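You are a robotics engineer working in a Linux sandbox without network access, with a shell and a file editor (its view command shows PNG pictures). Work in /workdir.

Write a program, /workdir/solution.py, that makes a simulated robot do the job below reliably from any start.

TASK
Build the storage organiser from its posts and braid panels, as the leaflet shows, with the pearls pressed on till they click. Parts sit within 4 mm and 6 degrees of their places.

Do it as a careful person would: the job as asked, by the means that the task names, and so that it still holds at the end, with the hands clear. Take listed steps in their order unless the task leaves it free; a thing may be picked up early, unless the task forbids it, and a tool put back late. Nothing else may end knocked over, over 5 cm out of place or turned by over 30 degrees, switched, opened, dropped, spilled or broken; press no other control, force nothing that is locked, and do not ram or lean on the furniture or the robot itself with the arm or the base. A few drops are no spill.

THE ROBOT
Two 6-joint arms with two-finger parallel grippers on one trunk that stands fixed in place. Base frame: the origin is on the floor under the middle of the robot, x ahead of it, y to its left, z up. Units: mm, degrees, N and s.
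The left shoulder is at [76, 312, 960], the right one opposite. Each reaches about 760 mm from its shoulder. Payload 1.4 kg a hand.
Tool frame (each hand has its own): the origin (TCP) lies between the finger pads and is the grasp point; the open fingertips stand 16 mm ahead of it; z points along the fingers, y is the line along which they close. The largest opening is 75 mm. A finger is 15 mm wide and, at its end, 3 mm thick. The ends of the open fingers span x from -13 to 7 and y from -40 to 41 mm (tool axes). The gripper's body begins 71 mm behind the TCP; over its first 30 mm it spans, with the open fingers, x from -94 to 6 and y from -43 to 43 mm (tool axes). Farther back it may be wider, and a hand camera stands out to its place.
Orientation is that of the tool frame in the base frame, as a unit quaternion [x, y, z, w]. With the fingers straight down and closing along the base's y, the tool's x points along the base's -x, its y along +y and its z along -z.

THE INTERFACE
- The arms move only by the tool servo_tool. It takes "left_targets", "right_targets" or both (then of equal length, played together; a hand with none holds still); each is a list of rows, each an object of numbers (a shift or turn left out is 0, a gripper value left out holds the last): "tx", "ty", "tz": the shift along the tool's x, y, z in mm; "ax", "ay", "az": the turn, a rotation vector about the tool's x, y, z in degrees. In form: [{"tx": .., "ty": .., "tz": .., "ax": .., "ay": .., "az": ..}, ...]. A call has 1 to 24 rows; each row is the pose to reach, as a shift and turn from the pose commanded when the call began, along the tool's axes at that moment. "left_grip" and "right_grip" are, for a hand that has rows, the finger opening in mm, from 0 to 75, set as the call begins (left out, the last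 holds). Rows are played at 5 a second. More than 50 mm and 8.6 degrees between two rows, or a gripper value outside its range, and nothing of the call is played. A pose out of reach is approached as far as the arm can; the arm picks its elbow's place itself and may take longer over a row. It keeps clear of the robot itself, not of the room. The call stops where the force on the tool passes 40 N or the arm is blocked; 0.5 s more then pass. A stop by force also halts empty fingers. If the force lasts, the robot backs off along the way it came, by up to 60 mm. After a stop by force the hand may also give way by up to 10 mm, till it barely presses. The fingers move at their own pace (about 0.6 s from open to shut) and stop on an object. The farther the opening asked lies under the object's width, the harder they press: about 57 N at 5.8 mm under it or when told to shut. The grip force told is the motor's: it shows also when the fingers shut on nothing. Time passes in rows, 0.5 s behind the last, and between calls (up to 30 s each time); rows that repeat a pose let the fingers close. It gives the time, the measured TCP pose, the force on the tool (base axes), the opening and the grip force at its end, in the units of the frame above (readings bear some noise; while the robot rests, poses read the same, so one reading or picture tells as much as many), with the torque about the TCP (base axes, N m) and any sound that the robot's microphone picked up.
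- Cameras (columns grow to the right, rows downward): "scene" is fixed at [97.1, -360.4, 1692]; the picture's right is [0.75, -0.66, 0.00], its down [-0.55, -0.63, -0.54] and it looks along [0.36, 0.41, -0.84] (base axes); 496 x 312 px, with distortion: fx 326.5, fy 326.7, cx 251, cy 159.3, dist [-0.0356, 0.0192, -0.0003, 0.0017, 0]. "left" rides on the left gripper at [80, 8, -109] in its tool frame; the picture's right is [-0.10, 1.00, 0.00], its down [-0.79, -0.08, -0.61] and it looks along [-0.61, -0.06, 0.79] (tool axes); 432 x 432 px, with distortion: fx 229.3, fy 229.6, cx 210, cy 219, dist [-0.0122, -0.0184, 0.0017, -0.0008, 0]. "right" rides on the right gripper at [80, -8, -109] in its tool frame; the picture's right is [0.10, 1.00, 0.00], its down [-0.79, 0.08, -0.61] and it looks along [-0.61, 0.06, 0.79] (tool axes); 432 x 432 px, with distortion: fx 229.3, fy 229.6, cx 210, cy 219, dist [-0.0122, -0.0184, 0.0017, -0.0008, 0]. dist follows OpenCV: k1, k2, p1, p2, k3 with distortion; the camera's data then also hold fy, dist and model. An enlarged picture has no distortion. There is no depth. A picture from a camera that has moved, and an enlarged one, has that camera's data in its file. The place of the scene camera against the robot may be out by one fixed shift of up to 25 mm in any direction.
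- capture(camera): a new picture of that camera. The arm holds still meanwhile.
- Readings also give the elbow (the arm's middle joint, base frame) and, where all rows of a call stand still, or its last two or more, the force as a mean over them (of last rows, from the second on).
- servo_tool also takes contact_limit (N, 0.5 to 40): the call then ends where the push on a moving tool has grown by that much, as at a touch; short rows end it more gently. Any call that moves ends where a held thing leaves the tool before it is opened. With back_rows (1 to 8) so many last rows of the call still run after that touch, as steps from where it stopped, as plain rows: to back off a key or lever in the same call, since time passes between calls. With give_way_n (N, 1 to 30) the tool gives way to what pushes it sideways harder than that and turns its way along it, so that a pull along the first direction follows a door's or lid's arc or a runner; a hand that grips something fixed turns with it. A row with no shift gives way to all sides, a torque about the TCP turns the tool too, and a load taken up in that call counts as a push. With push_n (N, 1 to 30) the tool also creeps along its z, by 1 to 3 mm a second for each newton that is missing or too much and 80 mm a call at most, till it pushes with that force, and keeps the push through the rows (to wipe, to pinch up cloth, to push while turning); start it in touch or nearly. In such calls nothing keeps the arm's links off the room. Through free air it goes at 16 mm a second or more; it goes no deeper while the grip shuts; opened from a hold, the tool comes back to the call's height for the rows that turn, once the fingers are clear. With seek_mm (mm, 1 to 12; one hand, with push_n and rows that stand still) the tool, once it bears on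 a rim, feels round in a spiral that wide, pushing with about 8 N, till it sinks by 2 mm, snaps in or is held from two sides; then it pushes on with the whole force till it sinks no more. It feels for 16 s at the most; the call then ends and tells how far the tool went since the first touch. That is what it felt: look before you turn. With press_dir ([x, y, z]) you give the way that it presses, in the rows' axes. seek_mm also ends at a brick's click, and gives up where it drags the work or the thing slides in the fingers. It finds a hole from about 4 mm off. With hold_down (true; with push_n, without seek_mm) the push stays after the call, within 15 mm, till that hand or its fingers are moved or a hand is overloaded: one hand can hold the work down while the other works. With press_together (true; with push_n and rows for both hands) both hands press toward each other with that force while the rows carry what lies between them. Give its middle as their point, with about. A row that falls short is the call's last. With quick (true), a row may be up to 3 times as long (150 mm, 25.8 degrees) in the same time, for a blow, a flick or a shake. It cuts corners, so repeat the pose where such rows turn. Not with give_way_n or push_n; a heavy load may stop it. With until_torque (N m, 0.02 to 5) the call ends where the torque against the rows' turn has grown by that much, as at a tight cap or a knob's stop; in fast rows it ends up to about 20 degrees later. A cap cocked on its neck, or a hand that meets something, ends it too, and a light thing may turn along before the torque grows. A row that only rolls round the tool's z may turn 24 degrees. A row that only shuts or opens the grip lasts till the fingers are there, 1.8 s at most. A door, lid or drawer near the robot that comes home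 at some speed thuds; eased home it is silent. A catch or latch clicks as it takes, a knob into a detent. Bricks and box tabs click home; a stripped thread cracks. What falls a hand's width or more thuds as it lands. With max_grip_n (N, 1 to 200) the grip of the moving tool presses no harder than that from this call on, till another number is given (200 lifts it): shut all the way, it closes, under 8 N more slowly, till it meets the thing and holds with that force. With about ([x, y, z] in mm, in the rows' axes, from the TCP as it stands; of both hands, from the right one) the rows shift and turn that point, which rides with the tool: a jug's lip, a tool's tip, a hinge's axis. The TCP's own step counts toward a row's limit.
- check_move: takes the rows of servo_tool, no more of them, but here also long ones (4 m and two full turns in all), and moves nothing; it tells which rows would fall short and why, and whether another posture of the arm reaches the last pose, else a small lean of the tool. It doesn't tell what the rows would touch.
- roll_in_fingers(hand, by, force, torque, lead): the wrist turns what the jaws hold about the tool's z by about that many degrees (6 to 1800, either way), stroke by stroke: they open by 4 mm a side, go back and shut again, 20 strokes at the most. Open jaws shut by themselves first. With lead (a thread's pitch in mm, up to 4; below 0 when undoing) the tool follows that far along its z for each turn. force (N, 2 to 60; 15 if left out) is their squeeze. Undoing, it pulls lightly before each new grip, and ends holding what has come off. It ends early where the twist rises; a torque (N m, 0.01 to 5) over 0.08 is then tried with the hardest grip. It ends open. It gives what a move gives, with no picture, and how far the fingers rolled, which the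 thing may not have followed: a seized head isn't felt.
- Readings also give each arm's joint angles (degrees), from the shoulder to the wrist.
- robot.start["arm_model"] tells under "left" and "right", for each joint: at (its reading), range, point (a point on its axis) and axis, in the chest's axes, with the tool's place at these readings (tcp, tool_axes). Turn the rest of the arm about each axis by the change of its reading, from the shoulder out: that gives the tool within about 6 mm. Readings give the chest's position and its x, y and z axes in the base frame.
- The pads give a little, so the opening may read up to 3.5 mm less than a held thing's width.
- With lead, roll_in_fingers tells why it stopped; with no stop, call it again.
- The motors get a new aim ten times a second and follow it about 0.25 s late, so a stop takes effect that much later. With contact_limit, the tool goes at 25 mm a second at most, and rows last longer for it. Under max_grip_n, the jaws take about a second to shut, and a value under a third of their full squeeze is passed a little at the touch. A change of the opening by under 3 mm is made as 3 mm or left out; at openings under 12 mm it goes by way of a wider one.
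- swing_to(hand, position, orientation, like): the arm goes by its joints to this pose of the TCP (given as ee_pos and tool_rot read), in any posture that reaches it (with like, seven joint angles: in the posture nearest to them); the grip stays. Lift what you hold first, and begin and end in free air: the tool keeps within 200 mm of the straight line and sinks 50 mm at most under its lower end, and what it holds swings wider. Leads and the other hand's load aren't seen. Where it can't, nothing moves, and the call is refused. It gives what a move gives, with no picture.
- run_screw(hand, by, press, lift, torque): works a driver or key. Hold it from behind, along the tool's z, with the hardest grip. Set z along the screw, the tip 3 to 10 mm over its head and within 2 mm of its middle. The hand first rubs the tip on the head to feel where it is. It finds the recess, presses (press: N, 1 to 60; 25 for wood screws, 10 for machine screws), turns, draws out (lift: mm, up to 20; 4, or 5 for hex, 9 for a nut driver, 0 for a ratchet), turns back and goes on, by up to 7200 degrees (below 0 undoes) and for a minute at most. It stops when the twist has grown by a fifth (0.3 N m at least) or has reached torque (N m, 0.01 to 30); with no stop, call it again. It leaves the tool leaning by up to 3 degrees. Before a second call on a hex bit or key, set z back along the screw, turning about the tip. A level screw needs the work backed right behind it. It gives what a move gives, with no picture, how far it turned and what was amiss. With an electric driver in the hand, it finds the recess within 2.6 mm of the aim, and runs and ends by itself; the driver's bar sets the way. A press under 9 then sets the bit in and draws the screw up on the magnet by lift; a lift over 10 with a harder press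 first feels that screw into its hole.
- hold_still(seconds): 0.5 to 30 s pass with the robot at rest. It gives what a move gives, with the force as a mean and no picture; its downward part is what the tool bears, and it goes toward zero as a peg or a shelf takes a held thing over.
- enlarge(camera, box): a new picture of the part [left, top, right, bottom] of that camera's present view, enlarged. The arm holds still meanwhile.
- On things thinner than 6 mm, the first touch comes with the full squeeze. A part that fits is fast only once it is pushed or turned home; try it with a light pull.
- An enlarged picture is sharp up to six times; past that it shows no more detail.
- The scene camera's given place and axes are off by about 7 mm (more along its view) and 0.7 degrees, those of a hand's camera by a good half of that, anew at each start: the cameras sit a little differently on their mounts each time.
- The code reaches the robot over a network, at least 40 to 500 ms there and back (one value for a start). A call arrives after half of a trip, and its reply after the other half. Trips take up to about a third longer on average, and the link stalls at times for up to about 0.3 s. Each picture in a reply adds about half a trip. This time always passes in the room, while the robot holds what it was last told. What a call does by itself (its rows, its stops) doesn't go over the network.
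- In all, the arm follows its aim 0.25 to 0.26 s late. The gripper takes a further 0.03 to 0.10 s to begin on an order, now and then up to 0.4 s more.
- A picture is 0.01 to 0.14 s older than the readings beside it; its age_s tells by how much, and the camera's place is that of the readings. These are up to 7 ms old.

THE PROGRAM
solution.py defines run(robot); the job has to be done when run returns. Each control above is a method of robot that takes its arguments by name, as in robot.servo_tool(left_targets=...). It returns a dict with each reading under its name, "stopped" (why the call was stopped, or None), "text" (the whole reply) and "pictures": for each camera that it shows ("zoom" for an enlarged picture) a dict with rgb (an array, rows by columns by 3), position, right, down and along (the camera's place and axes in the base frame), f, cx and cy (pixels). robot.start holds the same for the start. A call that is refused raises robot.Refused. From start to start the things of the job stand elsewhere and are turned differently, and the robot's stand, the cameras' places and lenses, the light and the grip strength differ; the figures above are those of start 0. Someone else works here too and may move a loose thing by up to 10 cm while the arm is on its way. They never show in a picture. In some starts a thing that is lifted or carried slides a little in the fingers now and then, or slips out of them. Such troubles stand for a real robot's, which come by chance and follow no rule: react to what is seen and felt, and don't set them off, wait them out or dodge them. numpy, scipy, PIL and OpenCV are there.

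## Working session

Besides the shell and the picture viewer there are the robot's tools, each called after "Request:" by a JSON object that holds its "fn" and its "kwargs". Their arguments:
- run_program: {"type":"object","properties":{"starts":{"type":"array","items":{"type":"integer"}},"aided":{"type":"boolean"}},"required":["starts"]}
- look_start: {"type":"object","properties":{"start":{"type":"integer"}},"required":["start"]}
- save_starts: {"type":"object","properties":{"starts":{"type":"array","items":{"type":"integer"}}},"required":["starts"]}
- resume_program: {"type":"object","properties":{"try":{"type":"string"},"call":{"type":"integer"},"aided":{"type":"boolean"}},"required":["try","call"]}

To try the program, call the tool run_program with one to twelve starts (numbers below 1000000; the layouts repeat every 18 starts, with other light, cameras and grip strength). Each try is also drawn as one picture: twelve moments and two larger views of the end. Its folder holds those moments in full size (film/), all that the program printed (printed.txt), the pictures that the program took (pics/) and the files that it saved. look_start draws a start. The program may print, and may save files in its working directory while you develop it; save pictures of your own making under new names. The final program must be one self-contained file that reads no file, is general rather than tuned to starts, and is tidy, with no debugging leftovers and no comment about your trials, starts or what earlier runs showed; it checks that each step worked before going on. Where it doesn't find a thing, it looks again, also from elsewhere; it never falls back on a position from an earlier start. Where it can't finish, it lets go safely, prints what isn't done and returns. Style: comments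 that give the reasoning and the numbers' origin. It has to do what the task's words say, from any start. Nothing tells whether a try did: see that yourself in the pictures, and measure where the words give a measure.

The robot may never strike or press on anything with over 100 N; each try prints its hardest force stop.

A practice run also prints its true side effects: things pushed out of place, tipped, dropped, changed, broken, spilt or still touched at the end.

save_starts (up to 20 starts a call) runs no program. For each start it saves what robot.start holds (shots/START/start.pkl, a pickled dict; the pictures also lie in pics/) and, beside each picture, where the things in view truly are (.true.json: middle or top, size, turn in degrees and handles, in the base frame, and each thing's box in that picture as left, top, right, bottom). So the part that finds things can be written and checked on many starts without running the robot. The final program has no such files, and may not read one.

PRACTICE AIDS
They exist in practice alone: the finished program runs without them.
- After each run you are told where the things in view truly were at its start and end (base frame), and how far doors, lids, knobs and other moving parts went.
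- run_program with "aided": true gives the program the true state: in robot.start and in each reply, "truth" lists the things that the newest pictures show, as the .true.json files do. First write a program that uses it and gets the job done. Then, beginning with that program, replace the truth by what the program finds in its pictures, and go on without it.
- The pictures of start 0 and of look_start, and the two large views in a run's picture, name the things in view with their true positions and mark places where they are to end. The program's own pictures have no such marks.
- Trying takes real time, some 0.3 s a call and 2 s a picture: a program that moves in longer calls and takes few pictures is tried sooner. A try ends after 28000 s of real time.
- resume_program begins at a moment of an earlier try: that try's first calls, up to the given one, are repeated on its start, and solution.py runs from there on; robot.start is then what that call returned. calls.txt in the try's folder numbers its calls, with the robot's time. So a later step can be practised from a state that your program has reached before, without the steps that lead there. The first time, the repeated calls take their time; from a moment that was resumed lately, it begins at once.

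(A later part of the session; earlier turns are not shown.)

```bash
cd /workdir; sed -n 1,420p src/h_job.py
```

```text
# ---------------------------------------------------------------- the job


class Place:
    """Where a part belongs, in the base's frame; it fits there at every multiple of period."""

    def __init__(self, kind, x, y, z, yaw, period):
        self.kind, self.frame, self.period, self.part = kind, flat(x, y, z, yaw), period, None


def leaflet():
    """The leaflet's steps in their order. Within a step the order is free."""
    half = PITCH / 2
    return [[Place("light post" if y else "dark post", x, y, 0, 0, 90) for x in (half, -half) for y in (-PITCH, 0, PITCH)],
            [Place("red panel", x, y, 0, 0, 180) for x in (half, -half) for y in (half, -half)],
            [Place("green panel", 0, y, 0, 90, 180) for y in (PITCH, -PITCH)],
            [Place("divider", 0, 0, 0, 90, 180)],
            [Place("pearl", x, y, POST_HEIGHT, 0, 15) for x in (half, -half) for y in (-PITCH, PITCH)]]


# Survey views of the left arm: the camera's place and what it looks at, both from the base's
# middle, and a swivel and lean that exercise the wrist. The right arm's are their mirror image.
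VIEWS = [((-250, 230, 310), (0, 0), 0, 0), ((-90, 300, 290), (0, 60), 0, 8), ((-260, -10, 260), (0, 60), 10, -8),
         ((-130, 110, 330), (0, 60), -25, 0), ((-270, 140, 215), (0, 40), 0, 10), ((-330, 260, 330), (-110, 250), 0, 0),
         ((-250, 430, 300), (-60, 240), 0, 0), ((-240, 100, 300), (-40, 290), 0, 0),
         ((-130, 280, 310), (60, 290), 0, 0), ((-110, 450, 280), (70, 270), 0, 0)]
WORK_SPOT = np.array([365.0, 20])    # with the base here, both arms reach its places with a hand that leans little


MOST_SETBACKS = 20
POST_LEAN, POST_AIM = 13.0, 1.8      # so leaned, a tenon's corner that is aimed this far inside dips 2.3 mm into the hole


def on_board(base):
    return flat(*base[:2, 3], BASE_Z, yaw_of(base))


def leaned(hole, signs, inside, depth, lean):
    """A post that leans over one corner of its tenon, which lies so far inside the hole and so deep."""
    signs = np.r_[signs, 0]
    return (hole @ pose(signs * (TENON - inside) - depth * EZ, turn(lean * np.cross(EZ, signs)))
            @ pose(TENON_LENGTH * EZ - signs * TENON))


class Stuck(Exception):
    """The job cannot go on."""


class Job:
    def __init__(self, robot):
        self.robot, self.calibration = robot, Calibration()
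        self.arms = self.left, self.right = [Arm(robot, self.calibration, side) for side in (1, -1)]
        self.steps = leaflet()
        self.places = [place for step in self.steps for place in step]
        self.base = self.board = None
        self.fixtures, self.loose = [], []
        self.slide_to = None      # where the base has yet to be slid to
        self.carrying = None      # the arm, grasp and last step for the part in hand
        self.aim = None           # the arm at work and the pose that it is making for
        self.setbacks = 0

    # ---- what is where

    def built(self):
        return [place.part for place in self.places if place.part]

    def bodies(self, *without):
        return [b for b in [self.base, *self.fixtures, *self.loose, *self.built()] if b not in without]

    def move_base(self, frame):
        """The base takes along what is built on it."""
        for part in self.built():
            part.pose = frame @ inv(self.base.pose) @ part.pose
        self.base.pose = frame

    def other(self, arm):
        return self.right if arm is self.left else self.left

    def obstacles(self, arm, *without):
        return Obstacles(self.bodies(*without) + [Body(shape, self.other(arm).pose) for shape in HAND_BOXES])

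    def view_from(self, arm, tool):
        try:
            arm.swing(arm.joints_at(tool))
        except self.robot.Refused:
            return None
        arm.note(self.robot.hold_still(seconds=0.7))
        return arm.look()

    def calibrate(self):
        """Finds the base and looks at it from many sides, which shows each arm's errors."""
        calibration, pictures, close = self.calibration, [], []
        for arm in self.arms:
            arm.swing(arm.joints_at(arm.home))
        for arm in self.arms:
            own, mirror = [], np.array([1, arm.side, 1])
            for x, y, tilt in [(362, 100, 20), (330, 0, 10), (400, 200, 25), (420, 50, 30)]:
                picture = self.view_from(arm, pose((x, y * arm.side, 985), tool_axes(0, tilt)))
                if picture:
                    own.append(picture)
                    if sight_plate(calibration, picture, BASE, spot_plate(picture, BASE, (-6, -3, 0, 3, 6)), 18):
                        break
            else:
                raise Trouble("the base is not to be found")
            for index, (eye, target, swivel, lean) in enumerate(VIEWS):
                if index < 4:
                    calibration.solve()
                middle = calibration.plate(BASE)[:3, 3]
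                picture = self.view_from(arm, aimed(arm, middle + mirror * eye, middle + mirror * (*target, 0),
                                                    swivel * arm.side, lean * arm.side))
                if picture:
                    own.append(picture)
                    sight_plate(calibration, picture, BASE, calibration.plate(BASE), 18)
                    if index >= 5:
                        close += [arm.look(frame=[left, 0, left + 216, 216]) for left in (0, 216)]
            arm.swing(arm.joints_at(arm.home))
            calibration.find_mount(own)
            pictures += own
        calibration.solve(2)
        pictures = [calibration.place(picture) for picture in pictures]
        # The spare block is a second landmark, right among the loose parts.
        for picture in pictures:
            if BLOCK in calibration.plates:
                break
            if picture.side > 0:
                sight_plate(calibration, picture, BLOCK, spot_plate(picture, BLOCK, (0,)), 12)
        if BLOCK in calibration.plates:
            calibration.sightings.pop()
            for picture in pictures:
                sight_plate(calibration, picture, BLOCK, calibration.plate(BLOCK), 6)
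            calibration.solve(2)
            self.fixtures.append(Body(BLOCK, calibration.plate(BLOCK)))
        self.base = Body(BASE, calibration.plate(BASE))
        return [[calibration.place(picture) for picture in group] for group in (pictures, close)]

    def survey(self):
        self.fixtures = []
        whole, close = self.calibrate()
        base = self.base.pose
        board = outline(whole, BOARD, [flat(*base[:2, 3], BOARD_Z, yaw_of(base) + yaw) for yaw in (0, -3, 3)], grid(100, 10))
        if not board:
            raise Trouble("the work board is not to be found")
        # The leaflet leans back by 30 degrees on a low foot, somewhere behind the board.
        easel = outline(whole, LEAFLET, [board.pose @ flat(275, 0, -3, yaw) @ pose(rot=turn((0, 30, 0)))
                                         for yaw in range(-18, 19, 6)], grid(70, 10, second_reach=220))
        board.pose, self.board = flat(*board.pose[:2, 3], BOARD_Z, yaw_of(board.pose)), board
        self.fixtures += [board, easel] if easel else [board]
        self.find(whole + close, apply(board.pose, grid(280, 4, second_reach=480) + 40 * EX))
        self.slide_to = self.work_pose()

    def missing(self):
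        """The kinds of the parts whose whereabouts are not known."""
        kinds = [place.kind for place in self.places if not place.part]
        for part in self.loose + [arm.held for arm in self.arms if arm.held]:
            kinds.remove(part.kind)
        return kinds

    def find(self, pictures, area):
        plates = [body for body in self.bodies() if body.shape in (BOARD, BASE, BLOCK)]
        parts, stands = detect(pictures, self.missing(), area, plates, self.bodies(self.board))
        self.loose += parts
        self.fixtures += stands
        self.trace("found", None, [], [(p.kind, apply(p.pose, p.shape.centre).round().tolist(), int(lean_of(p.pose))) for p in parts], self.missing())

    def look_round(self, centre):
        """Looks at a spot from four sides, forgets the parts that have gone from there, and seeks the missing ones."""
        centre = np.r_[centre[:2], BOARD_Z]
        arm = min(self.arms, key=lambda arm: np.linalg.norm(centre - arm.shoulder) + 1000 * bool(arm.held))
        self.park(self.other(arm))
        back, pictures = unit((arm.shoulder - centre) * (1, 1, 0)), []
        for azimuth, distance, height in ((-55, 170, 250), (0, 190, 240), (55, 170, 250), (0, 60, 290)):
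            self.go(arm, aimed(arm, centre + distance * turn((0, 0, azimuth)) @ back + height * EZ, centre), 75)
            pictures += [arm.look(), arm.look(centre, 250)]
        if np.linalg.norm(self.base.pose[:3, 3] - centre) < 170:
            self.find_base(pictures[-2::-2])
        for part in list(self.loose):
            middle, before = apply(part.pose, part.shape.centre), part.pose
            clear = clearest(pictures, middle, self.bodies(part))
            if np.linalg.norm(middle - centre) < 160 and len(clear) > 3:
                search(clear[:3], part, [before], grid(9, 1.5), 1.5, self.bodies(part))
                if settle(clear, part, self.bodies(part)) < 0.45:
                    self.trace("gone", clear[:2], [part], part.kind, middle)
                    self.loose.remove(part)
        self.find(pictures, centre + grid(220, 4))

    def search_table(self):
        for y, x in itertools.product((300, 60, -180, -380), (-90, 130)):
            if self.missing():
                self.look_round(apply(self.board.pose, (x, y, 0)))
        if self.missing():
            raise Stuck("not to be found: " + ", ".join(self.missing()))

    # ---- carrying

    def go(self, arm, tool, opening=None, make_way=True):
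        """Travels to a pose, with the hand and what it holds clear of everything known."""
        points, other = hand_points(max(arm.width, opening or 0)), self.other(arm)
        if arm.held:
            points = np.r_[points, apply(arm.grasp, arm.held.shape.skin())]
        if make_way and any(arms_gap(joints, other.joints, arm.side) < 110
                            for joints in np.linspace(arm.joints, arm.joints_at(tool), 6)[1:]):
            self.park(other)
        up, across, down = route(arm, tool, self.obstacles(arm), points)
        if up:
            arm.follow(up)
        if not arm.in_step:
            arm.swing(arm.joints)
        arm.follow(across, rest=1 if down else 3, grip=opening)
        if down:
            arm.follow(down, rest=2)

    def park(self, arm):
        if np.linalg.norm(arm.pose[:3, 3] - arm.home[:3, 3]) > 30:
            self.go(arm, arm.home, make_way=False)

    def refind(self, arm, part):
        """Looks closely at a part that is about to be taken; someone may have moved it."""
        bodies = [part, part.stand] if part.stand else [part]
        before, others = [body.pose for body in bodies], self.bodies(*bodies)
        for reach in (12, 22):
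            picture = arm.look(apply(part.pose, part.shape.centre), 2 * np.linalg.norm(part.shape.half) + 2 * reach + 16)
            share, count = (locate_in_stand if part.stand else locate)([picture], part, reach, others)
            self.trace("refind", [picture], bodies, share, count, six_of(inv(before[0]) @ part.pose))
            if share > 0.6 and count > 20:
                return
            for body, frame in zip(bodies, before):
                body.pose = frame
        raise Trouble("the %s is not where it was" % part.kind)

    def take(self, arm, part, grasp):
        middle = part.shape.centre
        offset = grasp.tool[:3, 3] - apply(part.pose, middle)
        self.aim = arm, grasp.tool
        self.go(arm, backed(grasp.tool, APPROACH), grasp.opening)
        before = part.pose
        self.refind(arm, part)
        swivel = 0 if part.shape is PEARL and is_upright(part) else turn_of(part.pose[:3, :3] @ before[:3, :3].T)[2]
        tool = flat(*apply(part.pose, middle), swivel) @ pose(offset, grasp.tool[:3, :3])
        arm.line(tool, 10, rest=2)
        reached = arm.pose
        arm.fingers(0, max_grip_n=8 if grasp.skew else 200)
        if abs(arm.width - grasp.width + 1) < 3.5 + grasp.skew / 2:
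            self.loose.remove(part)
            part.home = part.pose
            arm.held, arm.grasp = part, pose((inv(reached) @ tool)[:3, 3] * (1, 0, 1)) @ grasp.held
            arm.line(raised(arm, reached, 25), 8)
            if grasp.skew:
                arm.fingers(0, max_grip_n=200)
        self.trace("took", None, [], part.kind, arm.width, six_of(inv(tool) @ reached))
        if abs(arm.width - grasp.width + 1) > 3.5:
            if arm.held:
                arm.line(reached, 8)
                arm.held = None
                self.loose.append(part)
            arm.fingers(grasp.opening)
            arm.line(backed(reached, APPROACH), 10)
            raise Trouble("the fingers did not get the %s" % part.kind)

    def release(self, arm, spare=16):
        part, arm.held = arm.held, None
        part.pose = arm.pose @ arm.grasp
        arm.fingers(min(75, arm.width + spare))
        return part

    def landmarks(self):
        return [self.base] + [place.part for place in self.steps[0] if place.part]

    def base_fit(self, pictures, others, frame, sigma):
        """A fit of the base, which lies at frame within sigma, and of its posts, which have some play."""
        fit = Fit(pictures, others).tie(self.base, sigma, frame)
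        for place in self.steps[0]:
            if place.part:
                quarters = round(yaw_of(inv(self.base.pose) @ place.part.pose) / 90)
                fit.tie(place.part, [0.4, 0.4, 0.2, 1, 1, 3], place.frame @ flat(0, 0, 0, 90 * quarters), to=self.base)
        return fit

    def find_base(self, pictures):
        """Makes sure where the base is; it is loose, and may have been shoved or moved."""
        before, others = on_board(self.base.pose), self.built()
        for reach, step, turns in ((8, 2, (0, -3, 3)), (112, 4, range(-32, 33, 4))):
            matches = []
            for yaw in turns:
                self.move_base(before @ flat(0, 0, 0, yaw))
                shift, score = best_shift(pictures[:3], self.landmarks()[:1 if reach > 50 else None], grid(reach, step), step, others)
                matches.append((score, shifted(self.base.pose, shift)))
            self.move_base(max(matches, key=lambda match: match[0])[1])
            fit = self.base_fit(pictures, others, self.base.pose, [9, 9, 0.2, 0.1, 0.1, 5]).tie_hands(1.5, 0.3)
            share, count = fit.solve((4, 2.5, 1.5, 1)).borne_out(self.landmarks())
            self.trace("find base", pictures[:3], self.landmarks(), share, count, six_of(inv(before) @ self.base.pose))
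            if share > 0.6 and count > 60:
                return True
        self.move_base(before)
        return False

    def inspect(self, arm, point, size, reach, watched=False, needed=8):
        """Measures the held part against the base and its posts, all in the same pictures.

        The base is then put where this posture sees it. If watched, the other hand looks too.
        A small reach (mm) means that this has just been done, and only refines it.
        """
        pictures = [a.look(point, size) for a in (arm, self.other(arm))[:1 + watched]]
        hands, part, before = [picture.hand for picture in pictures], arm.held, self.base.pose
        landmarks, others, slack = self.landmarks(), self.built() + hands, min(1, reach / 6)
        if part:
            part.pose = hands[0].pose @ arm.grasp
            others.append(part)
        shift = best_shift(pictures[:1], landmarks, across_sight(pictures[0], point, reach, 1), 1, others)[0]
        self.move_base(shifted(before, shift))
        fit = self.base_fit(pictures, others, on_board(before) if slack == 1 else before,
                            slack * np.array([4, 4, 1.2, 0.25, 0.25, 1]) * max(1, reach / 9))
        if watched:
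            fit.tie(hands[1], [3, 3, 2, 0.3, 0.3, 0.3], shown=False)
            shift = best_shift(pictures[1:], landmarks, across_sight(pictures[1], point, 10, 1), 1, others)[0]
            hands[1].pose = shifted(hands[1].pose, -shift)
        if part:
            fit.solve((2, 1.2))
            far = find_held(arm, pictures, reach, others)
            tie_held(fit, arm, hands[0], 4 if far else slack)
        fit.solve((2, 1.3, 0.8, 0.6))
        share, count = fit.borne_out(landmarks)
        self.trace("inspect", pictures, fit.shown, "%.2f %d" % (share, count), "%.2f %d" % fit.support.get(part, (0, 0)), six_of(inv(before) @ self.base.pose), six_of(inv(arm.grasp) @ inv(hands[0].pose) @ part.pose) if part else "")
        if count < needed or needed and share < 0.5 or part and fit.support[part][0] < 0.5:
            self.move_base(before)
            if reach < 15:
                return self.inspect(arm, point, 300, 16, watched, needed)
            raise Trouble("the base or the held part is not as expected")
        if part:
            arm.grasp = inv(hands[0].pose) @ part.pose
        for place in self.places[len(self.steps[0]):]:
            if place.part:
                place.part.pose = self.base.pose @ place.frame

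    def watch(self, arm, target, depth):
        """One camera tells little along its line of sight, so the other hand's looks across that line.

        It leaves the working hand room to come down by depth.
        """
        other, tools = self.other(arm), [shifted(arm.pose, -share * depth * EZ) for share in (0, 0.5, 1)]
        sight = target - apply(arm.pose, self.calibration.mount[arm.side][:3, 3])
        obstacles = Obstacles(self.bodies() + [Body(shape, tools[0]) for shape in HAND_BOXES[1:]])
        self.go(other, viewpoint(other, target, unit(np.cross(EZ, sight)), obstacles, list(map(arm.joints_at, tools))),
                75, make_way=False)

    def drag(self, arm, hole, goal):
        """Slides the base to goal by the gripped post, which stands in a hole."""
        start, grip = self.base.pose, inv(self.base.pose) @ arm.pose
        shift = goal[:3, 3] - start[:3, 3]
        # The base slides at about 5 N, which the soft joints must be led by.
        lead = arm.bias(hole, 3 * unit(shift) - 1.5 * EZ)
        path = arm.straight(arm.pose, goal @ grip, 5)
        for first in range(0, len(path), 4):
            leg = path[first:first + 4]
            arm.play([joints + lead for joints in leg] + [leg[-1] + lead])
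            lead = np.clip(lead + 0.5 * (leg[-1] - arm.joints), -12, 12)
        arm.play([arm.joints + share * (arm.command - arm.joints) for share in (0.6, 0.3, 0, 0)])
        moved = arm.pose @ inv(grip)
        self.move_base(on_board(moved))

    # ---- posts

    def post_goals(self, places):
        def goals(grasp):
            # Pressing down shoves the foot away from under the wrist, so that side's corner goes first.
            wrist = apply(inv(grasp.held), WRIST)[:2]
            for place, yaw, signs in itertools.product(places, range(0, 360, 90), CORNERS):
                if (wrist * signs).max() < 25:
                    hole = self.base.pose @ place.frame @ flat(0, 0, 0, yaw)
                    poses = [leaned(hole, signs, POST_AIM, 0, POST_LEAN), hole, shifted(hole, 35 * EZ)]
                    yield (place, yaw, signs), [p @ inv(grasp.held) for p in poses], 2 * places.index(place)
        return goals

    def insert_post(self, arm, place, yaw, signs):
        """Neither tenon nor hole is chamfered, and the play is 1 mm, so the post goes in corner first."""
        corner = np.r_[TENON * np.array(signs), -TENON_LENGTH]

        def hole():
            return self.base.pose @ place.frame @ flat(0, 0, 0, yaw)

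        def tool(inside, depth, lean):
            return leaned(hole(), signs, inside, depth, lean) @ inv(arm.grasp)

        def tip():
            return apply(arm.grasp, [corner])

        def where():
            return (TENON - apply(inv(hole()) @ arm.pose, tip()[0]) * (*signs, 1)) - TENON * EZ

        def depth():
            return where()[2]

        def lower(to):
            arm.play([arm.command + arm.dip(hole()[:3, 3], to - depth())] * 3)

        def wrist_push(sideways, down):
            return arm.bias(hole()[:3, 3], hole()[:3, :3] @ (*(sideways * np.array(signs)), -down)) * WRIST_ONLY

        self.go(arm, tool(POST_AIM, -16, POST_LEAN))
        steep, watched = np.hypot(*apply(inv(arm.grasp), WRIST)[:2]) > 100, False
        for attempt in range(4):
            if (steep or attempt) and not watched:
                self.watch(arm, apply(hole(), 10 * EZ), 30)
                watched = True
            for gap, size, reach in ((7, 220, 7), (4, 70, 2))[attempt == 2:]:
                arm.poise(tool(POST_AIM, 0, POST_LEAN), tip(), gap, 2.5)
                self.inspect(arm, apply(hole(), 8 * EZ), size, reach, watched)
            if np.abs(arm.misses(tool(POST_AIM, 0, POST_LEAN), tip())[0, :2]).max() > 1:
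                arm.poise(tool(POST_AIM, 0, POST_LEAN), tip(), 3, 1)
            log = [where()]
            # The corner dips in without bearing on the rim, where friction would hold it.
            lower(1.9)
            log += [where(), arm.force[2]]
            if depth() < 1.2:
                lower(1.9)
                log += [where()]
            # The soft wrist draws it into the hole's corner, and keeps it there while the post is set upright.
            push = wrist_push(1.5, 1.7)
            arm.play([np.where(WRIST_ONLY, arm.joints + share * push, arm.command) for share in (0.5, 1, 1)])
            log += ["side", where()]
            lower(4.5)
            log += ["down", where(), arm.force[2]]
```

```bash
cd /workdir; sed -n 420,838p src/h_job.py
```

```text
            log += ["down", where(), arm.force[2]]
            if depth() > 1.5:
                push = wrist_push(1, 1.7)
                arm.play([arm.joints_at(tool(0, 4.5 + 2.5 * t, POST_LEAN * (1 - t))) + push
                          for t in (0.15, 0.3, 0.45, 0.6, 0.8, 1, 1)])
                log += ["up", where()]
            if depth() > 3.5:
                push = wrist_push(0, 4)
                arm.play([arm.joints_at(tool(0, d, 0)) + push for d in (9, 12, 15, 15.5, 15.5)])
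                log += ["home", where(), arm.force[2]]
            self.trace("post", None, [], apply(inv(arm.grasp), WRIST)[:2] * signs, *log)
            if depth() > 9.5:
                return self.fitted(arm, place, yaw, watched)
            arm.line(shifted(arm.pose, (12 + depth()) * EZ), 6)
        raise Trouble("the post does not go into its hole")

    def fitted(self, arm, place, yaw, watched=False):
        """Lets go of a part that is home, and draws the hand away. A post is looked at first."""
        part, frame = arm.held, place.frame @ flat(0, 0, 0, yaw)
        arm.relax()
        if place in self.steps[0]:
            self.inspect(arm, apply(self.base.pose @ frame, 30 * EZ), 200, 3, watched, needed=0)
            error = six_of(inv(self.base.pose @ frame) @ part.pose)
            self.trace("seated", None, [], error)
            if np.abs(error[:3]).max() > 3.5 or np.abs(error[3:]).max() > 8:
                raise Trouble("the %s does not sit in its place" % part.kind)
        self.release(arm)
        part.pose, place.part = self.base.pose @ frame, part
        arm.line(backed(arm.pose, APPROACH), 12)

    # ---- panels

    def post_near(self, point):
        return min((place.part for place in self.steps[0] if place.part),
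                   key=lambda post: np.linalg.norm(post.pose[:3, 3] - point))

    def mouth(self, place):
        """Where a panel's foot meets the grooves of its two posts, which have some play."""
        frame, ends = self.base.pose @ place.frame, []
        for sign in (-1, 1):
            post = self.post_near(apply(frame, (0, sign * PITCH / 2, 0))).pose
            inward = min(np.r_[post[:3, :2].T, -post[:3, :2].T], key=lambda axis: sign * axis @ frame[:3, 1])
            ends.append(apply(post, POST_HEIGHT * EZ) + (CORE + 1) * inward)
        along = ends[1] - ends[0]
        return flat(*np.mean(ends, 0), np.degrees(np.arctan2(-along[0], along[1])))

    def panel_goals(self, places):
        def goals(grasp):
            for place, yaw in itertools.product(places, (0, 180)):
                tool = self.base.pose @ place.frame @ flat(0, 0, 0, yaw) @ inv(grasp.held)
                yield (place, yaw), [shifted(tool, height * EZ) for height in (0, 40, POST_HEIGHT + 22)], 0
        return goals

    def insert_panel(self, arm, place, yaw):
        """The grooves catch a panel from about 1.5 mm off, so it is set over them to 0.6 mm."""
        ends = np.array([(0, -PANEL_HALF, 0), (0, PANEL_HALF, 0)])

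        def tool(height):
            return shifted(self.mouth(place), height * EZ) @ flat(0, 0, 0, yaw) @ inv(arm.grasp)

        def heights():
            return apply(inv(self.mouth(place)) @ arm.pose @ arm.grasp, ends)[:, 2]

        def look(reach):
            return self.inspect(arm, apply(self.mouth(place), 8 * EZ), 150, reach, watched=True)

        self.go(arm, tool(22))
        self.watch(arm, self.mouth(place)[:3, 3], 90)
        look(9)
        for attempt in range(6):
            arm.poise(tool(0), apply(arm.grasp, ends), 6, 1)
            look(3)
            if np.abs(arm.misses(tool(0), apply(arm.grasp, ends))[:, :2]).max() > 0.6:
                arm.poise(tool(0), apply(arm.grasp, ends), 6, 0.6)
            miss = arm.misses(tool(0), apply(arm.grasp, ends))
            arm.play([arm.command + arm.dip(self.mouth(place)[:3, 3], heights().min() + 3.5)] * 3)
            h1 = heights()
            if heights().max() < -0.5:
                arm.line(tool(-8), 2, rest=1)
                h2 = heights()
                look(3)
                self.trace("panel", None, [], miss[:, :2].ravel(), h1, h2, heights())
                if heights().max() < -4:
                    break
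            self.trace("panel failed", None, [], miss[:, :2].ravel(), h1)
            arm.line(shifted(arm.pose, (14 - heights().min()) * EZ), 5)
        else:
            raise Trouble("the %s does not go into its grooves" % place.kind)
        arm.line(tool(-POST_HEIGHT - 1.5), 7, rest=2)
        self.trace("panel home", None, [], heights(), arm.force)
        if heights().max() > 3 - POST_HEIGHT:
            raise Trouble("the %s sticks in its grooves" % place.kind)
        self.fitted(arm, place, yaw)

    # ---- pearls

    def pearl_goals(self, places):
        def goals(grasp):
            # A steep hand would have to press with its soft wrist.
            if -grasp.held[2, 2] > np.cos(np.radians(38)):
                for place, yaw in itertools.product(places, range(0, 360, 30)):
                    tool = self.base.pose @ place.frame @ flat(0, 0, 0, yaw) @ inv(grasp.held)
                    lever = tool[:2, :3] @ WRIST
                    yield (place, yaw), [tool, shifted(tool, 30 * EZ)], np.hypot(*lever) / 10 + 3 * places.index(place)
        return goals

    def press_pearl(self, arm, place, yaw):
        """The socket finds the stud from about 2.5 mm off, and clicks on under 10 to 20 N."""
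        post = self.post_near(apply(self.base.pose, place.frame[:3, 3]))

        def seat(height):
            return apply(post.pose, (POST_HEIGHT + height) * EZ)

        def tool(height):
            return flat(*seat(height), yaw_of(self.base.pose) + yaw) @ inv(arm.grasp)

        def height():
            return apply(inv(post.pose) @ arm.pose, arm.grasp[:3, 3])[2] - POST_HEIGHT

        self.go(arm, tool(25))
        self.inspect(arm, seat(10), 200, 8)
        arm.heard = ""
        for attempt in range(6):
            arm.poise(tool(STUD_HEIGHT), [arm.grasp[:3, 3]], 5, 1.5)
            self.inspect(arm, seat(10), 90, 2.5)
            if np.abs(arm.misses(tool(STUD_HEIGHT), [arm.grasp[:3, 3]])[0, :2]).max() > 0.9:
                arm.poise(tool(STUD_HEIGHT), [arm.grasp[:3, 3]], 5, 0.9)
            self.trace("pearl over", None, [], arm.misses(tool(STUD_HEIGHT), [arm.grasp[:3, 3]])[0], height())
            arm.play([arm.command + arm.dip(seat(0), height() - 4.5)] * 3)
            arm.line(tool(0), 2, rest=1)
            self.trace("pearl down", None, [], height(), arm.force)
            for force in (9, 15, 21, 28, 36) if height() < 4 else ():
                # The wrist is led by a little less, as its friction helps it hold.
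                arm.play([arm.joints_at(tool(0)) + arm.bias(seat(0), -force * EZ) * (1, 1, 1, 0.8, 0.8, 0.8)] * 4)
                self.trace("press", None, [], force, height(), arm.force, arm.heard)
                if "snap" in arm.heard:
                    arm.play([arm.joints_at(tool(0))] * 3)
                    return self.fitted(arm, place, yaw)
            arm.line(tool(22), 5)
        raise Trouble("the pearl does not click on")

    # ---- setting parts aside

    def free_spots(self, arm, part):
        """A few places on the board with room round them, at a handy distance from the shoulder, and their costs."""
        spots = apply(self.board.pose, grid(135, 15, second_reach=405))
        room = Obstacles(self.bodies(part, self.board) + self.way()).distances(spots + 5 * EZ)
        cost = (np.abs(np.hypot(*(spots[:, :2] - arm.shoulder[:2]).T) - 380) / 10
                + np.maximum(75 - room, 0) / 2 + np.maximum(320 - spots[:, 0], 0) / 4)
        cost[room < 27] = np.inf
        chosen = []
        while len(chosen) < 7 and cost.min() < np.inf:
            chosen.append((spots[cost.argmin()], cost.min()))
            cost[np.linalg.norm(spots - chosen[-1][0], axis=1) < 55] = np.inf
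        return chosen

    def standing_goals(self, arm, part):
        """A pearl rights itself from a lean of 30 degrees; up to 14 are used."""
        spots = self.free_spots(arm, part)

        def goals(grasp):
            closing = grasp.held[1, :3]
            for lean in (0, 7, -7, 14, -14):
                frame = pose(COLLAR_RADIUS * np.sin(np.radians(abs(lean))) * EZ, turn(lean * closing))
                if abs(closing[2]) < 0.2 and (frame @ inv(grasp.held))[2, 2] < -0.55:
                    for (spot, cost), yaw in itertools.product(spots, range(0, 360, 30)):
                        rest = flat(*spot, yaw)
                        tool = rest @ frame @ inv(grasp.held)
                        yield (rest @ frame, rest), [tool, backed(tool, 35)], cost + abs(lean)
        return goals

    def handy_goals(self, arm, part):
        """The part rests as it did, but nearer. If it lies, then so that a hand that leans back can take it."""
        obstacles, middle, rests = Obstacles(self.bodies(part)), apply(part.home, part.shape.centre), []
        things = Obstacles(self.bodies(part, self.board) + self.way())
        start = shifted(part.home, (np.abs(part.home[2, :3]) @ part.shape.half) * EZ - middle)
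        for (spot, cost), yaw in itertools.product(self.free_spots(arm, part), range(0, 360, 20)):
            rest = flat(*spot, yaw) @ start
            body = apply(rest, part.shape.skin())
            if things.distances(body).min() < 10 or (np.abs(apply(inv(self.board.pose), body))[:, :2] > BOARD.half[:2]).any():
                continue
            if lean_of(rest) > 30:
                tool = pose(apply(rest, 0.65 * part.shape.height * EZ),
                            tool_axes(np.degrees(np.arctan2(rest[1, 2], rest[0, 2])), -35))
                tools = [backed(tool, distance) for distance in (6, APPROACH)]
                cost += reach_cost(arm, tools) + gap_cost(obstacles.hand_gap(tools, 40))
            if cost < np.inf:
                rests.append((rest, cost))

        def goals(grasp):
            for rest, cost in rests:
                tool = rest @ inv(grasp.held)
                yield (rest, rest), [tool, backed(tool, 35)], cost
        return goals

    def set_down(self, arm, goal, rest):
        tool = goal @ inv(arm.grasp)
        self.go(arm, shifted(tool, 20 * EZ))
        arm.line(shifted(tool, -1.5 * EZ), 4, rest=2)
        self.trace("set", None, [], six_of(inv(tool) @ arm.pose), arm.force)
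        arm.relax()
        part = self.release(arm, 24)
        part.pose = shifted(rest, (part.pose[:3, 3] - goal[:3, 3]) * (1, 1, 0))
        self.loose.append(part)
        arm.line(backed(arm.pose, APPROACH), 10)

    # ---- bringing the base within reach

    def work_pose(self):
        """The pose nearest to WORK_SPOT that the base can slide to, staying on the board and off the fixtures."""
        fixtures = Obstacles([body for body in self.fixtures if body is not self.board])
        rim = grid(BASE.half[0], 10, second_reach=BASE.half[1])

        def free(shift):
            end = apply(self.base.pose, rim) + shift
            # The corner posts, on which the pearls are pressed, stay over the board.
            return ((np.abs(apply(inv(self.board.pose), end)[:, :2]) < BOARD.half[:2] + 6).all()
                    and all(fixtures.distances(end - share * shift - 8 * EZ).min() > 10 for share in (0, 0.25, 0.5, 0.75)))

        def cost(shift):
            return np.linalg.norm((self.base.pose[:2, 3] + shift[:2] - WORK_SPOT) * (1, 0.7)) + 0.2 * abs(shift[1])

        shift = next(filter(free, sorted(grid(200, 5, second_reach=35), key=cost)), np.zeros(3))
        return shifted(self.base.pose, shift) if cost(np.zeros(3)) > cost(shift) + 35 else None

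    def way(self):
        """The room that the base still has to pass through."""
        if self.slide_to is None:
            return []
        shift = self.slide_to[:3, 3] - self.base.pose[:3, 3]
        return [Body(BASE, shifted(self.base.pose, share * shift)) for share in (0, 0.5, 1)]

    def slide_base(self, post):
        """Takes hold of a post that stands in the base, and draws the base along by it."""
        shift = self.slide_to[:3, 3] - self.base.pose[:3, 3]

        def goals(grasp):
            yield (), [shifted(grasp.tool, shift)], 10 * grasp.skew
        plans = [(arm, plan(arm, post, goals, Obstacles(self.bodies(post)))) for arm in self.arms]
        arm, grasp = min(plans, key=lambda entry: entry[1].cost + 10 * (entry[0] is self.right) if entry[1] else np.inf)
        if grasp:
            self.aim = arm, grasp.tool
            self.go(arm, backed(grasp.tool, APPROACH), grasp.opening)
            self.inspect(arm, post.pose[:3, 3], 220, 8)
            arm.line(post.pose @ inv(grasp.held), 10, rest=2)
            arm.fingers(0, max_grip_n=200)
            self.drag(arm, post.pose[:3, 3], shifted(self.base.pose, shift))
            arm.fingers(grasp.opening)
            arm.line(backed(arm.pose, APPROACH), 12)
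            self.slide_to, self.aim = None, (arm, arm.pose)
            self.inspect(arm, post.pose[:3, 3], 260, 20)
        self.slide_to = None

    # ---- what to do next

    def ways(self, arm, part, places):
        """What can be done with a part, the most direct first: the goals, the last step and a cost."""
        places = [place for place in places if place.kind == part.kind]
        if part.shape in FLAT:
            yield self.panel_goals(places), self.insert_panel, 0
            return
        if part.shape is not PEARL:
            yield self.post_goals(places), self.insert_post, 0
        elif places and lean_of(part.home) < 30:
            yield self.pearl_goals(places), self.press_pearl, 0
        else:
            yield self.standing_goals(arm, part), self.set_down, 0
        # Other parts go first, as that may make room, but a lying post needs the base still bare.
        yield self.handy_goals(arm, part), self.set_down, 60 * (part.shape is PEARL or lean_of(part.home) < 30)

    def move_for(self, part, places):
        """The most direct way on for a part that is not too chancy, as cost, arm, grasp and last step."""
        arms = sorted(self.arms, key=lambda arm: np.linalg.norm(part.pose[:3, 3] - arm.shoulder))
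        arms = [arm for arm in arms if np.linalg.norm(part.pose[:2, 3] - arm.shoulder[:2]) < 740]
        best, part.home = (np.inf,), part.pose
        for options in zip(*(self.ways(arm, part, places) for arm in arms)):
            for arm, (goals, finish, extra) in zip(arms, options):
                grasp = plan(arm, part, goals, Obstacles(self.bodies(part)))
                if grasp and grasp.cost + extra < best[0]:
                    best = (grasp.cost + extra, arm, grasp, finish)
                if best[0] < 85 + 20 * part.moves:
                    return best
        return best

    def advance(self, parts, places):
        """Takes one of the parts to one of the places, or else a step on its way there."""
        def urgency(part):
            # Parts that lie or stand far off need a steep hand, for which there is more room early on.
            return -min(np.linalg.norm(part.pose[:3, 3] - arm.shoulder) for arm in self.arms) \
                - 300 * (is_upright(part) == (part.shape is PEARL))

        best = (np.inf,)
        for part in sorted(parts, key=urgency):
            move = self.move_for(part, places)
            if move[0] < best[0]:
                best = (*move, part)
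            if best[0] < 62:
                break
        if best[0] == np.inf or best[-1].moves > 7:
            raise Stuck("no grasp takes the %s on" % parts[0].kind)
        cost, arm, grasp, finish, part = best
        self.trace("PLAN", None, [], part.kind, apply(part.pose, part.shape.centre).round(), int(lean_of(part.pose)), arm.name, finish.__name__, "cost %d tilt %d skew %d" % (cost, lean_of(grasp.tool @ pose(rot=turn((180, 0, 0)))), grasp.skew), grasp.goal[0].frame[:2, 3] if finish != self.set_down else grasp.goal[1][:2, 3].round())
        part.moves += 1
        self.carrying = arm, grasp, finish
        self.take(arm, part, grasp)

    def open_places(self):
        """The empty places of the first step that is not complete."""
        return next(filter(None, ([place for place in step if not place.part] for step in self.steps)), [])

    def step(self):
        places = self.open_places()
        if any(arm.held for arm in self.arms):
            arm, grasp, finish = self.carrying
            self.aim = arm, grasp.goal_tool
            finish(arm, *grasp.goal)
        elif self.missing():
            self.search_table()
        elif self.slide_to is not None:
            anchor = min(self.steps[0], key=lambda place: np.hypot(*place.frame[:2, 3]) + place.frame[0, 3] / 9)
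            way = Obstacles(self.way())
            blocking = [part for part in self.loose if part.shape not in FLAT
                        and way.distances(apply(part.pose, part.shape.skin())).min() < 14]
            if not anchor.part:
                parts = [part for part in self.loose if part.kind == anchor.kind]
                self.advance([part for part in parts if part in blocking]
                             or [part for part in parts if is_upright(part)] or parts, [anchor])
            elif blocking:
                self.advance(blocking, places)
            else:
                self.slide_base(anchor.part)
        else:
            self.advance([part for part in self.loose if any(part.kind == place.kind for place in places)], places)

    def rethink(self):
        """Chooses anew where the part in hand goes: the base may have moved, or that way have failed."""
        arm, grasp, _ = self.carrying
        grasp.held, best = arm.grasp, np.inf
        for goals, finish, extra in self.ways(arm, arm.held, self.open_places()):
            cost = extra + choose_goal(arm, grasp, goals, Obstacles(self.bodies()), best - extra)
            if cost < best:
                best, self.carrying = cost, (arm, grasp, finish)
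        self.trace("rethink", None, [], best, self.carrying[2].__name__)

    def recover(self):
        """After a mishap the place is looked over anew. A part that is still in the fingers is tried again."""
        reply = self.robot.hold_still(seconds=1)
        for arm in self.arms:
            arm.note(reply)
        if self.aim:
            arm, tool = self.aim
            if arm.held and arm.width < 2:
                self.trace("LOST", None, [], arm.held.kind, arm.pose[:3, 3])
                arm.held, tool = None, arm.pose
            else:
                arm.failed_at.append(tool)
            self.aim = None
            self.look_round(tool[:3, 3])
        if any(arm.held for arm in self.arms):
            self.rethink()

    def review(self):
        """Looks at the finished organiser from both sides; returns the places whose parts it does not bear out."""
        pictures, middle = [], apply(self.base.pose, 40 * EZ)
        for arm in self.arms:
            for eye in ((-170, 90, 230), (40, 260, 210)):
                self.go(arm, aimed(arm, middle + np.array(eye) * (1, arm.side, 1), middle), 75)
                pictures.append(arm.look(middle, 300))
            self.park(arm)
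        self.find_base(pictures)
        wrong = []
        for place in self.places:
            part, frame = place.part, self.base.pose @ place.frame
            others = [body for body in self.bodies(part)]
            fit = Fit(pictures, others).tie(part, [1, 1, 2, 1, 1, 2]).solve((3, 2, 1.2))
            self.trace("review", None, [], part.kind, "%.2f %d" % fit.support[part], part.pose[:3, 3] - frame[:3, 3])
        self.trace("review", pictures, self.built())
        return wrong

    def build(self):
        troubled = False
        while True:
            try:
                if troubled:
                    self.recover()
                troubled = False
                if not self.board:
                    self.survey()
                elif self.open_places():
                    self.step()
                else:
                    return self.review()
            except (Trouble, self.robot.Refused) as trouble:
                self.setbacks, troubled = self.setbacks + 1, True
                self.trace("TROUBLE", None, [], trouble)
                if self.setbacks > MOST_SETBACKS:
                    raise Stuck(str(trouble))

    def withdraw(self):
        """Puts back what a hand still holds, and takes both hands out of the way."""
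        for arm in self.arms:
            try:
                if arm.held:
                    self.set_down(arm, arm.held.home, arm.held.home)
                self.park(arm)
            except (Trouble, self.robot.Refused) as trouble:
                print("the %s hand could not withdraw: %s" % (arm.name, trouble))


def run(robot):
    job = Job(robot)
    try:
        job.build()
    except Stuck as reason:
        print("stopped:", reason)
    if job.board:
        job.withdraw()
    undone = [place.kind for place in job.places if not place.part]
    print("not in place: " + ", ".join(undone) if undone else "the organiser is built")
```

```bash
cd /workdir; cat src/a_geom.py src/b_parts.py
```

```text
import copy
import functools
import itertools

import cv2
import numpy as np
from scipy.spatial import ConvexHull, cKDTree
from scipy.spatial.distance import cdist
from scipy.spatial.transform import Rotation

# ---------------------------------------------------------------- geometry
# A pose is a 4 x 4 matrix. Lengths are mm, angles degrees.

EX, EY, EZ = np.eye(3)


def turn(vector):
    return cv2.Rodrigues(np.radians(np.asarray(vector, float)))[0]


def turn_of(matrix):
    return np.degrees(cv2.Rodrigues(np.ascontiguousarray(matrix))[0][:, 0])


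def pose(shift=(0, 0, 0), rot=None):
    out = np.eye(4)
    out[:3, 3] = shift
    if rot is not None:
        out[:3, :3] = rot
    return out


def pose6(six):
    return pose(six[:3], turn(six[3:6]))


def six_of(frame):
    return np.r_[frame[:3, 3], turn_of(frame[:3, :3])]


def flat(x, y, z, yaw):
    return pose((x, y, z), turn((0, 0, yaw)))


def inv(frame):
    return pose(-frame[:3, :3].T @ frame[:3, 3], frame[:3, :3].T)


def apply(frame, points):
    return np.asarray(points, float) @ frame[:3, :3].T + frame[:3, 3]


def shifted(frame, shift):
    return pose(frame[:3, 3] + shift, frame[:3, :3])


def yaw_of(frame):
    return np.degrees(np.arctan2(frame[1, 0], frame[0, 0]))


def lean_of(frame):
    return np.degrees(np.arccos(np.clip(frame[2, 2], -1, 1)))


def wrap(angle, period=360.0):
    return (angle + period / 2) % period - period / 2


def unit(vector):
    return vector / np.maximum(np.linalg.norm(vector, axis=-1, keepdims=True), 1e-9)


def tool_axes(yaw, tilt, side=0.0):
    """Fingers down, leaned by tilt away from the camera and by side along the closing line."""
    return turn((0, 0, yaw)) @ turn((0, -tilt, 0)) @ turn((side, 0, 0)) @ np.diag([-1.0, 1, -1])


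class Solid:
    """A convex body, kept as its corners and its faces (normal . point <= offset)."""

    def __init__(self, corners, faces=None):
        self.corners = np.asarray(corners, float)
        if faces is None:
            faces = np.unique(np.round(ConvexHull(self.corners).equations, 5), axis=0)
        self.faces = faces

    def at(self, frame):
        return Solid(apply(frame, self.corners), self.faces @ inv(frame))

    def hides(self, eye, points, grow=-0.15):
        """Whether the sight line from eye to each point passes through the body."""
        start = self.faces[:, :3] @ eye + self.faces[:, 3] - grow
        rate = (points - eye) @ self.faces[:, :3].T
        rate[np.abs(rate) < 1e-9] = 1e-9
        cross = -start / rate
        enter = np.where(rate < 0, cross, 0).max(1)
        leave = np.where(rate > 0, cross, 1).min(1)
        return enter < leave

    def distance(self, points):
        """A lower bound of each point's distance, negative inside."""
        return (points @ self.faces[:, :3].T + self.faces[:, 3]).max(-1)


def box(x0, x1, y0, y1, z0, z1):
    faces = np.c_[np.r_[-np.eye(3), np.eye(3)], [min(x0, x1), min(y0, y1), min(z0, z1),
                                                 -max(x0, x1), -max(y0, y1), -max(z0, z1)]]
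    return Solid(list(itertools.product((x0, x1), (y0, y1), (z0, z1))), faces)


def lines(segments, step):
    """Samples along straight edges: rows of point (3), direction (3) and polarity.

    Polarity +1 means that the picture is brighter on the left of the direction, as seen
    from the camera; 0 leaves it open.
    """
    rows = []
    for a, b, *sign in segments:
        a, b = np.array(a, float), np.array(b, float)
        length = np.linalg.norm(b - a)
        trim = min(0.22, 1.5 / length)
        for t in np.linspace(trim, 1 - trim, max(2, int(round(length / step)) + 1)):
            rows.append(np.r_[a + t * (b - a), (b - a) / length, sign[0] if sign else 0])
    return np.array(rows)


def ring(corners, sign=0):
    return [(a, b, sign) for a, b in zip(corners, list(corners[1:]) + [corners[0]])]


def square(x, y, z, half):
    return [(x - half, y - half, z), (x + half, y - half, z),
            (x + half, y + half, z), (x - half, y + half, z)]


# ---------------------------------------------------------------- the kit
# Sizes were measured in enlarged pictures of the parts.

BOARD_Z = 749.0                  # top of the black work board; the table is 9 mm lower
TABLE_Z = 740.0
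BASE_Z = 765.0                   # top of the base
PITCH = 100.0                    # between neighbouring holes of the base
HOLE = 6.3                       # half width of a hole
TENON, TENON_LENGTH = 5.8, 12.0  # half width and length of a post's foot
POST_HEIGHT = 66.0               # from its shoulder to its top
CORE, LUG, GROOVE = 6.0, 11.0, 3.9
STUD_RADIUS, STUD_HEIGHT = 2.95, 8.5
BALL_RADIUS, BALL_Z = 12.0, 18.3
COLLAR_RADIUS, COLLAR_HEIGHT = 11.1, 11.0
PANEL_HALF, PANEL_THICK, PANEL_HEIGHT, STILE = 43.0, 3.0, 62.0, 5.0
LEAF_Y, LEAF_HALF = 18.5, 6.2    # a leaf's middle from the panel's, and half its height
DIVIDER_HEIGHT = 108.0
CORNERS = [(1, 1), (-1, 1), (-1, -1), (1, -1)]


class Shape:
    """Convex solids for hiding and collisions, and the edges that a camera can see."""

    def __init__(self, solids, segments, step, curved=None):
        self.solids, self.curved, self.leaves = solids, curved, np.zeros((0, 3))
        self.straight = lines(segments, step) if segments else np.zeros((0, 7))
        corners = np.vstack([solid.corners for solid in solids] or [np.zeros((1, 3))])
        self.centre, self.half = (corners.max(0) + corners.min(0)) / 2, np.ptp(corners, axis=0) / 2
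        self.height = 2 * self.half[2]
        self.bounds = box(*np.c_[corners.min(0), corners.max(0)].ravel())

    def skin(self):
        """Points all over the bounding box, about 11 mm apart."""
        cells = np.stack(np.meshgrid(*[np.linspace(-1, 1, int(h / 5.5) + 2) for h in self.half]), -1)
        return self.centre + self.half * cells[np.abs(cells).max(-1) == 1]

    def edges(self, eye):
        rows = self.straight
        for solid in self.solids:
            rows = rows[~solid.hides(eye, rows[:, :3], -0.35)]
        return np.r_[rows, self.curved(eye)] if self.curved else rows


def circle(centre, axis, radius, count):
    u = unit(np.cross(axis, EX if abs(axis[0]) < 0.9 else EY))
    v = np.cross(axis, u)
    angle = np.linspace(0, 2 * np.pi, count, endpoint=False)[:, None]
    out = np.cos(angle) * u + np.sin(angle) * v
    return np.c_[centre + radius * out, np.cross(axis, out), np.zeros(count)]


def flanks(eye, radius, z0, z1, count):
    """The two outlines of an upright cylinder."""
    spread = np.arccos(min(1.0, radius / max(np.hypot(*eye[:2]), 1e-6)))
    angles = np.arctan2(eye[1], eye[0]) + np.array([-spread, spread])
    return np.array([(radius * np.cos(a), radius * np.sin(a), z, 0, 0, 1, 0)
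                     for a in angles for z in np.linspace(z0, z1, count)])


def prism(radius, z0, z1):
    return Solid(np.r_[circle(z0 * EZ, EZ, radius, 12), circle(z1 * EZ, EZ, radius, 12)][:, :3])


def stud_edges(eye):
    rim = circle((POST_HEIGHT + STUD_HEIGHT) * EZ, EZ, STUD_RADIUS - 1.3, 12)
    foot = circle(POST_HEIGHT * EZ, EZ, STUD_RADIUS, 16)
    return np.r_[flanks(eye, STUD_RADIUS, POST_HEIGHT + 1, POST_HEIGHT + 6, 5),
                 rim[rim[:, :2] @ eye[:2] < 0], foot[foot[:, :2] @ eye[:2] > 0]]


def post_shape(stud):
    """A square core with a lug at each corner; the origin is at the shoulder over the tenon."""
    top = POST_HEIGHT
    solids = [box(-CORE, CORE, -CORE, CORE, 0, top),
              box(-TENON, TENON, -TENON, TENON, -TENON_LENGTH, 0)]
    segments = ring(square(0, 0, -TENON_LENGTH, TENON))
    outer, inner = LUG - 0.2, GROOVE + 0.2    # the lugs' edges are slightly rounded
    for sx, sy in CORNERS:
        solids.append(box(sx * GROOVE, sx * LUG, sy * GROOVE, sy * LUG, 0, top))
        outline = [(sx * x, sy * y) for x, y in
                   [(CORE, inner), (outer, inner), (outer, outer), (inner, outer), (inner, CORE)]]
        segments += [((x, y, 1), (x, y, top - 1)) for x, y in outline[1:4]]
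        for z in (0.2, top - 0.2):
            segments += [((*a, z), (*b, z)) for a, b in zip(outline, outline[1:])] * 2
        segments += [((sx * TENON, sy * TENON, -TENON_LENGTH), (sx * TENON, sy * TENON, 0))] * 2
    for axis in (turn((0, 0, 90 * k)) for k in range(4)):
        segments.append((axis @ (CORE - 0.2, -GROOVE, top - 0.2), axis @ (CORE - 0.2, GROOVE, top - 0.2)))
    if stud:
        solids.append(prism(STUD_RADIUS, top, top + STUD_HEIGHT - 0.7))
    return Shape(solids, segments, 3.5, stud_edges if stud else None)


def pearl_edges(eye):
    """The ball's outline, the collar's flanks and rims, and the socket's mouth."""
    centre = BALL_Z * EZ
    reach = np.linalg.norm(eye - centre)
    toward = (eye - centre) / reach
    ball = circle(centre + toward * BALL_RADIUS ** 2 / reach, toward,
                  BALL_RADIUS * np.sqrt(1 - (BALL_RADIUS / reach) ** 2), 56)
    ball = ball[~COLLAR.hides(eye, ball[:, :3], 0.5) & (ball[:, 2] > COLLAR_HEIGHT + 1)]
    rows = [flanks(eye, COLLAR_RADIUS, 1.5, COLLAR_HEIGHT - 1.5, 7)]
    for z, facing in ((0.2, eye[2] < 0), (COLLAR_HEIGHT - 0.2, eye[2] > COLLAR_HEIGHT)):
        rim = circle(z * EZ, EZ, COLLAR_RADIUS - 0.15, 40)
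        rows.append(rim[facing | (((eye[:2] - rim[:, :2]) * rim[:, :2]).sum(1) > 0)])
    if eye[2] < -0.25 * reach:
        rows.append(circle(0 * EZ, EZ, 4.1, 16))
    rows = np.vstack(rows)
    sight = rows[:, :3] - eye
    along = np.clip((sight @ (centre - eye)) / (sight ** 2).sum(1), 0, 1)
    clear = np.linalg.norm(eye + along[:, None] * sight - centre, axis=1) > BALL_RADIUS + 0.2
    return np.r_[ball, rows[clear]]


def plate_shape(xs, ys, half_x, half_y, thick):
    """A drilled plate; the origin is the middle of its top, which is lighter than its holes."""
    holes = [edge for x in xs for y in ys for edge in ring(square(x, y, 0, HOLE), -1)]
    return Shape([box(-half_x, half_x, -half_y, half_y, -thick, 0)], holes, 2.0)


def block_shape(half_x, half_y, height):
    low, high = ([(half_x * sx, half_y * sy, z) for sx, sy in CORNERS] for z in (0, height))
    return Shape([box(-half_x, half_x, -half_y, half_y, 0, height)], ring(low) + ring(high) + list(zip(low, high)), 4.0)


def panel_shape():
    """Rope between two wooden stiles; the origin is the middle of the foot, x the face's normal.

    The rows of rope look alike, so it is the stiles' ends and the two leaves that tell the height.
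    """
    t, w, h = PANEL_THICK, PANEL_HALF, PANEL_HEIGHT
    segments = [((x, y - 2, z), (x, y + 2, z)) for x in (-t, t) for y in (-20, 20) for z in (0, h)]
    for outer, inner in ((w, w - STILE), (-w, STILE - w)):
        segments += [((x, y, 0), (x, y, h)) for x in (-t, t) for y in (outer, inner)]
        for z in (0, h):
            corners = np.array([(-t, inner, z), (-t, outer, z), (t, outer, z), (t, inner, z)])
            for a, b in zip(corners, corners[1:]):
                segments += [(a + share * (b - a), b - share * (b - a)) for share in (0, 0.1, 0.25)]
    leaves = []
    for face, y, up in itertools.product((-1, 1), (-LEAF_Y, LEAF_Y), (-1, 1)):
        z = h / 2 + up * LEAF_HALF
        segments += [((face * t, y - half, z), (face * t, y + half, z), face * up) for half in (4, 7)]
        leaves += [(face * t, y + along, h / 2 + up * above) for along, above in
                   [(-9, 1), (9, 1), (-5, 4), (5, 4), (0, 5), (0, 2)]]
    shape = Shape([box(-t, t, -w, w, 0, h)], segments, 4.0)
    shape.leaves = np.array(leaves)
    return shape


def divider_shape():
    """A board of a panel's size with a handle on top."""
    def slab(outline):
        return Solid([(x, y, z) for x in (-PANEL_THICK, PANEL_THICK) for y, z in outline])

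    def mirrored(half):
        return half + [(-y, z) for y, z in half[::-1]]

    foot = [(PANEL_HALF, 0), (PANEL_HALF, PANEL_HEIGHT), (35, 68)]
    handle = [(35, 96), (31.5, 104.5), (23, DIVIDER_HEIGHT)]
    slot = [(15, 78), (22, 81), (25, 88), (22, 95), (15, 98)]
    solids = [slab(mirrored(foot)), slab(mirrored([(35, 68), (35, 78)])), slab(mirrored([(34, 98)] + handle[1:]))]
    solids += [box(-PANEL_THICK, PANEL_THICK, sign * 25, sign * 35, 78, 98) for sign in (-1, 1)]
    segments = [edge for x in (-PANEL_THICK, PANEL_THICK) for outline in (foot + handle, slot)
                for edge in ring([(x, y, z) for y, z in mirrored(outline)])]
    segments += [((-PANEL_THICK, y, z), (PANEL_THICK, y, z)) for y, z in mirrored(foot[:2])]
    return Shape(solids, segments, 4.0)


COLLAR = prism(COLLAR_RADIUS, 0, COLLAR_HEIGHT)
PEARL = Shape([COLLAR, Solid(np.vstack([circle((BALL_Z + BALL_RADIUS * np.sin(a)) * EZ, EZ,
                                               BALL_RADIUS * np.cos(a), 8)[:, :3]
                                        for a in np.radians([-35, 0, 35, 70])]))],
              [], 0, pearl_edges)
LIGHT_POST, DARK_POST = post_shape(True), post_shape(False)
BASE = plate_shape((-PITCH / 2, PITCH / 2), (-PITCH, 0, PITCH), 70.5, 120.5, 16)
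BLOCK = plate_shape((-35, 35), (-60, 0, 60), 55, 80, 13)
STAND = block_shape(10, 51.5, 14.5)
BOARD = Shape([box(-160, 160, -440, 440, TABLE_Z - BOARD_Z, 0)],
              ring([(160 * sx, 440 * sy, 0) for sx, sy in CORNERS]), 12)
LEAFLET = Shape([box(0, 15, -210, 210, 0, 297)], ring([(0, -210, 0), (0, 210, 0), (0, 210, 297), (0, -210, 297)]), 12)
PANEL, DIVIDER = panel_shape(), divider_shape()
FLAT = (PANEL, DIVIDER)
SHAPES = {"light post": LIGHT_POST, "dark post": DARK_POST, "red panel": PANEL,
          "green panel": PANEL, "divider": DIVIDER, "pearl": PEARL}
```

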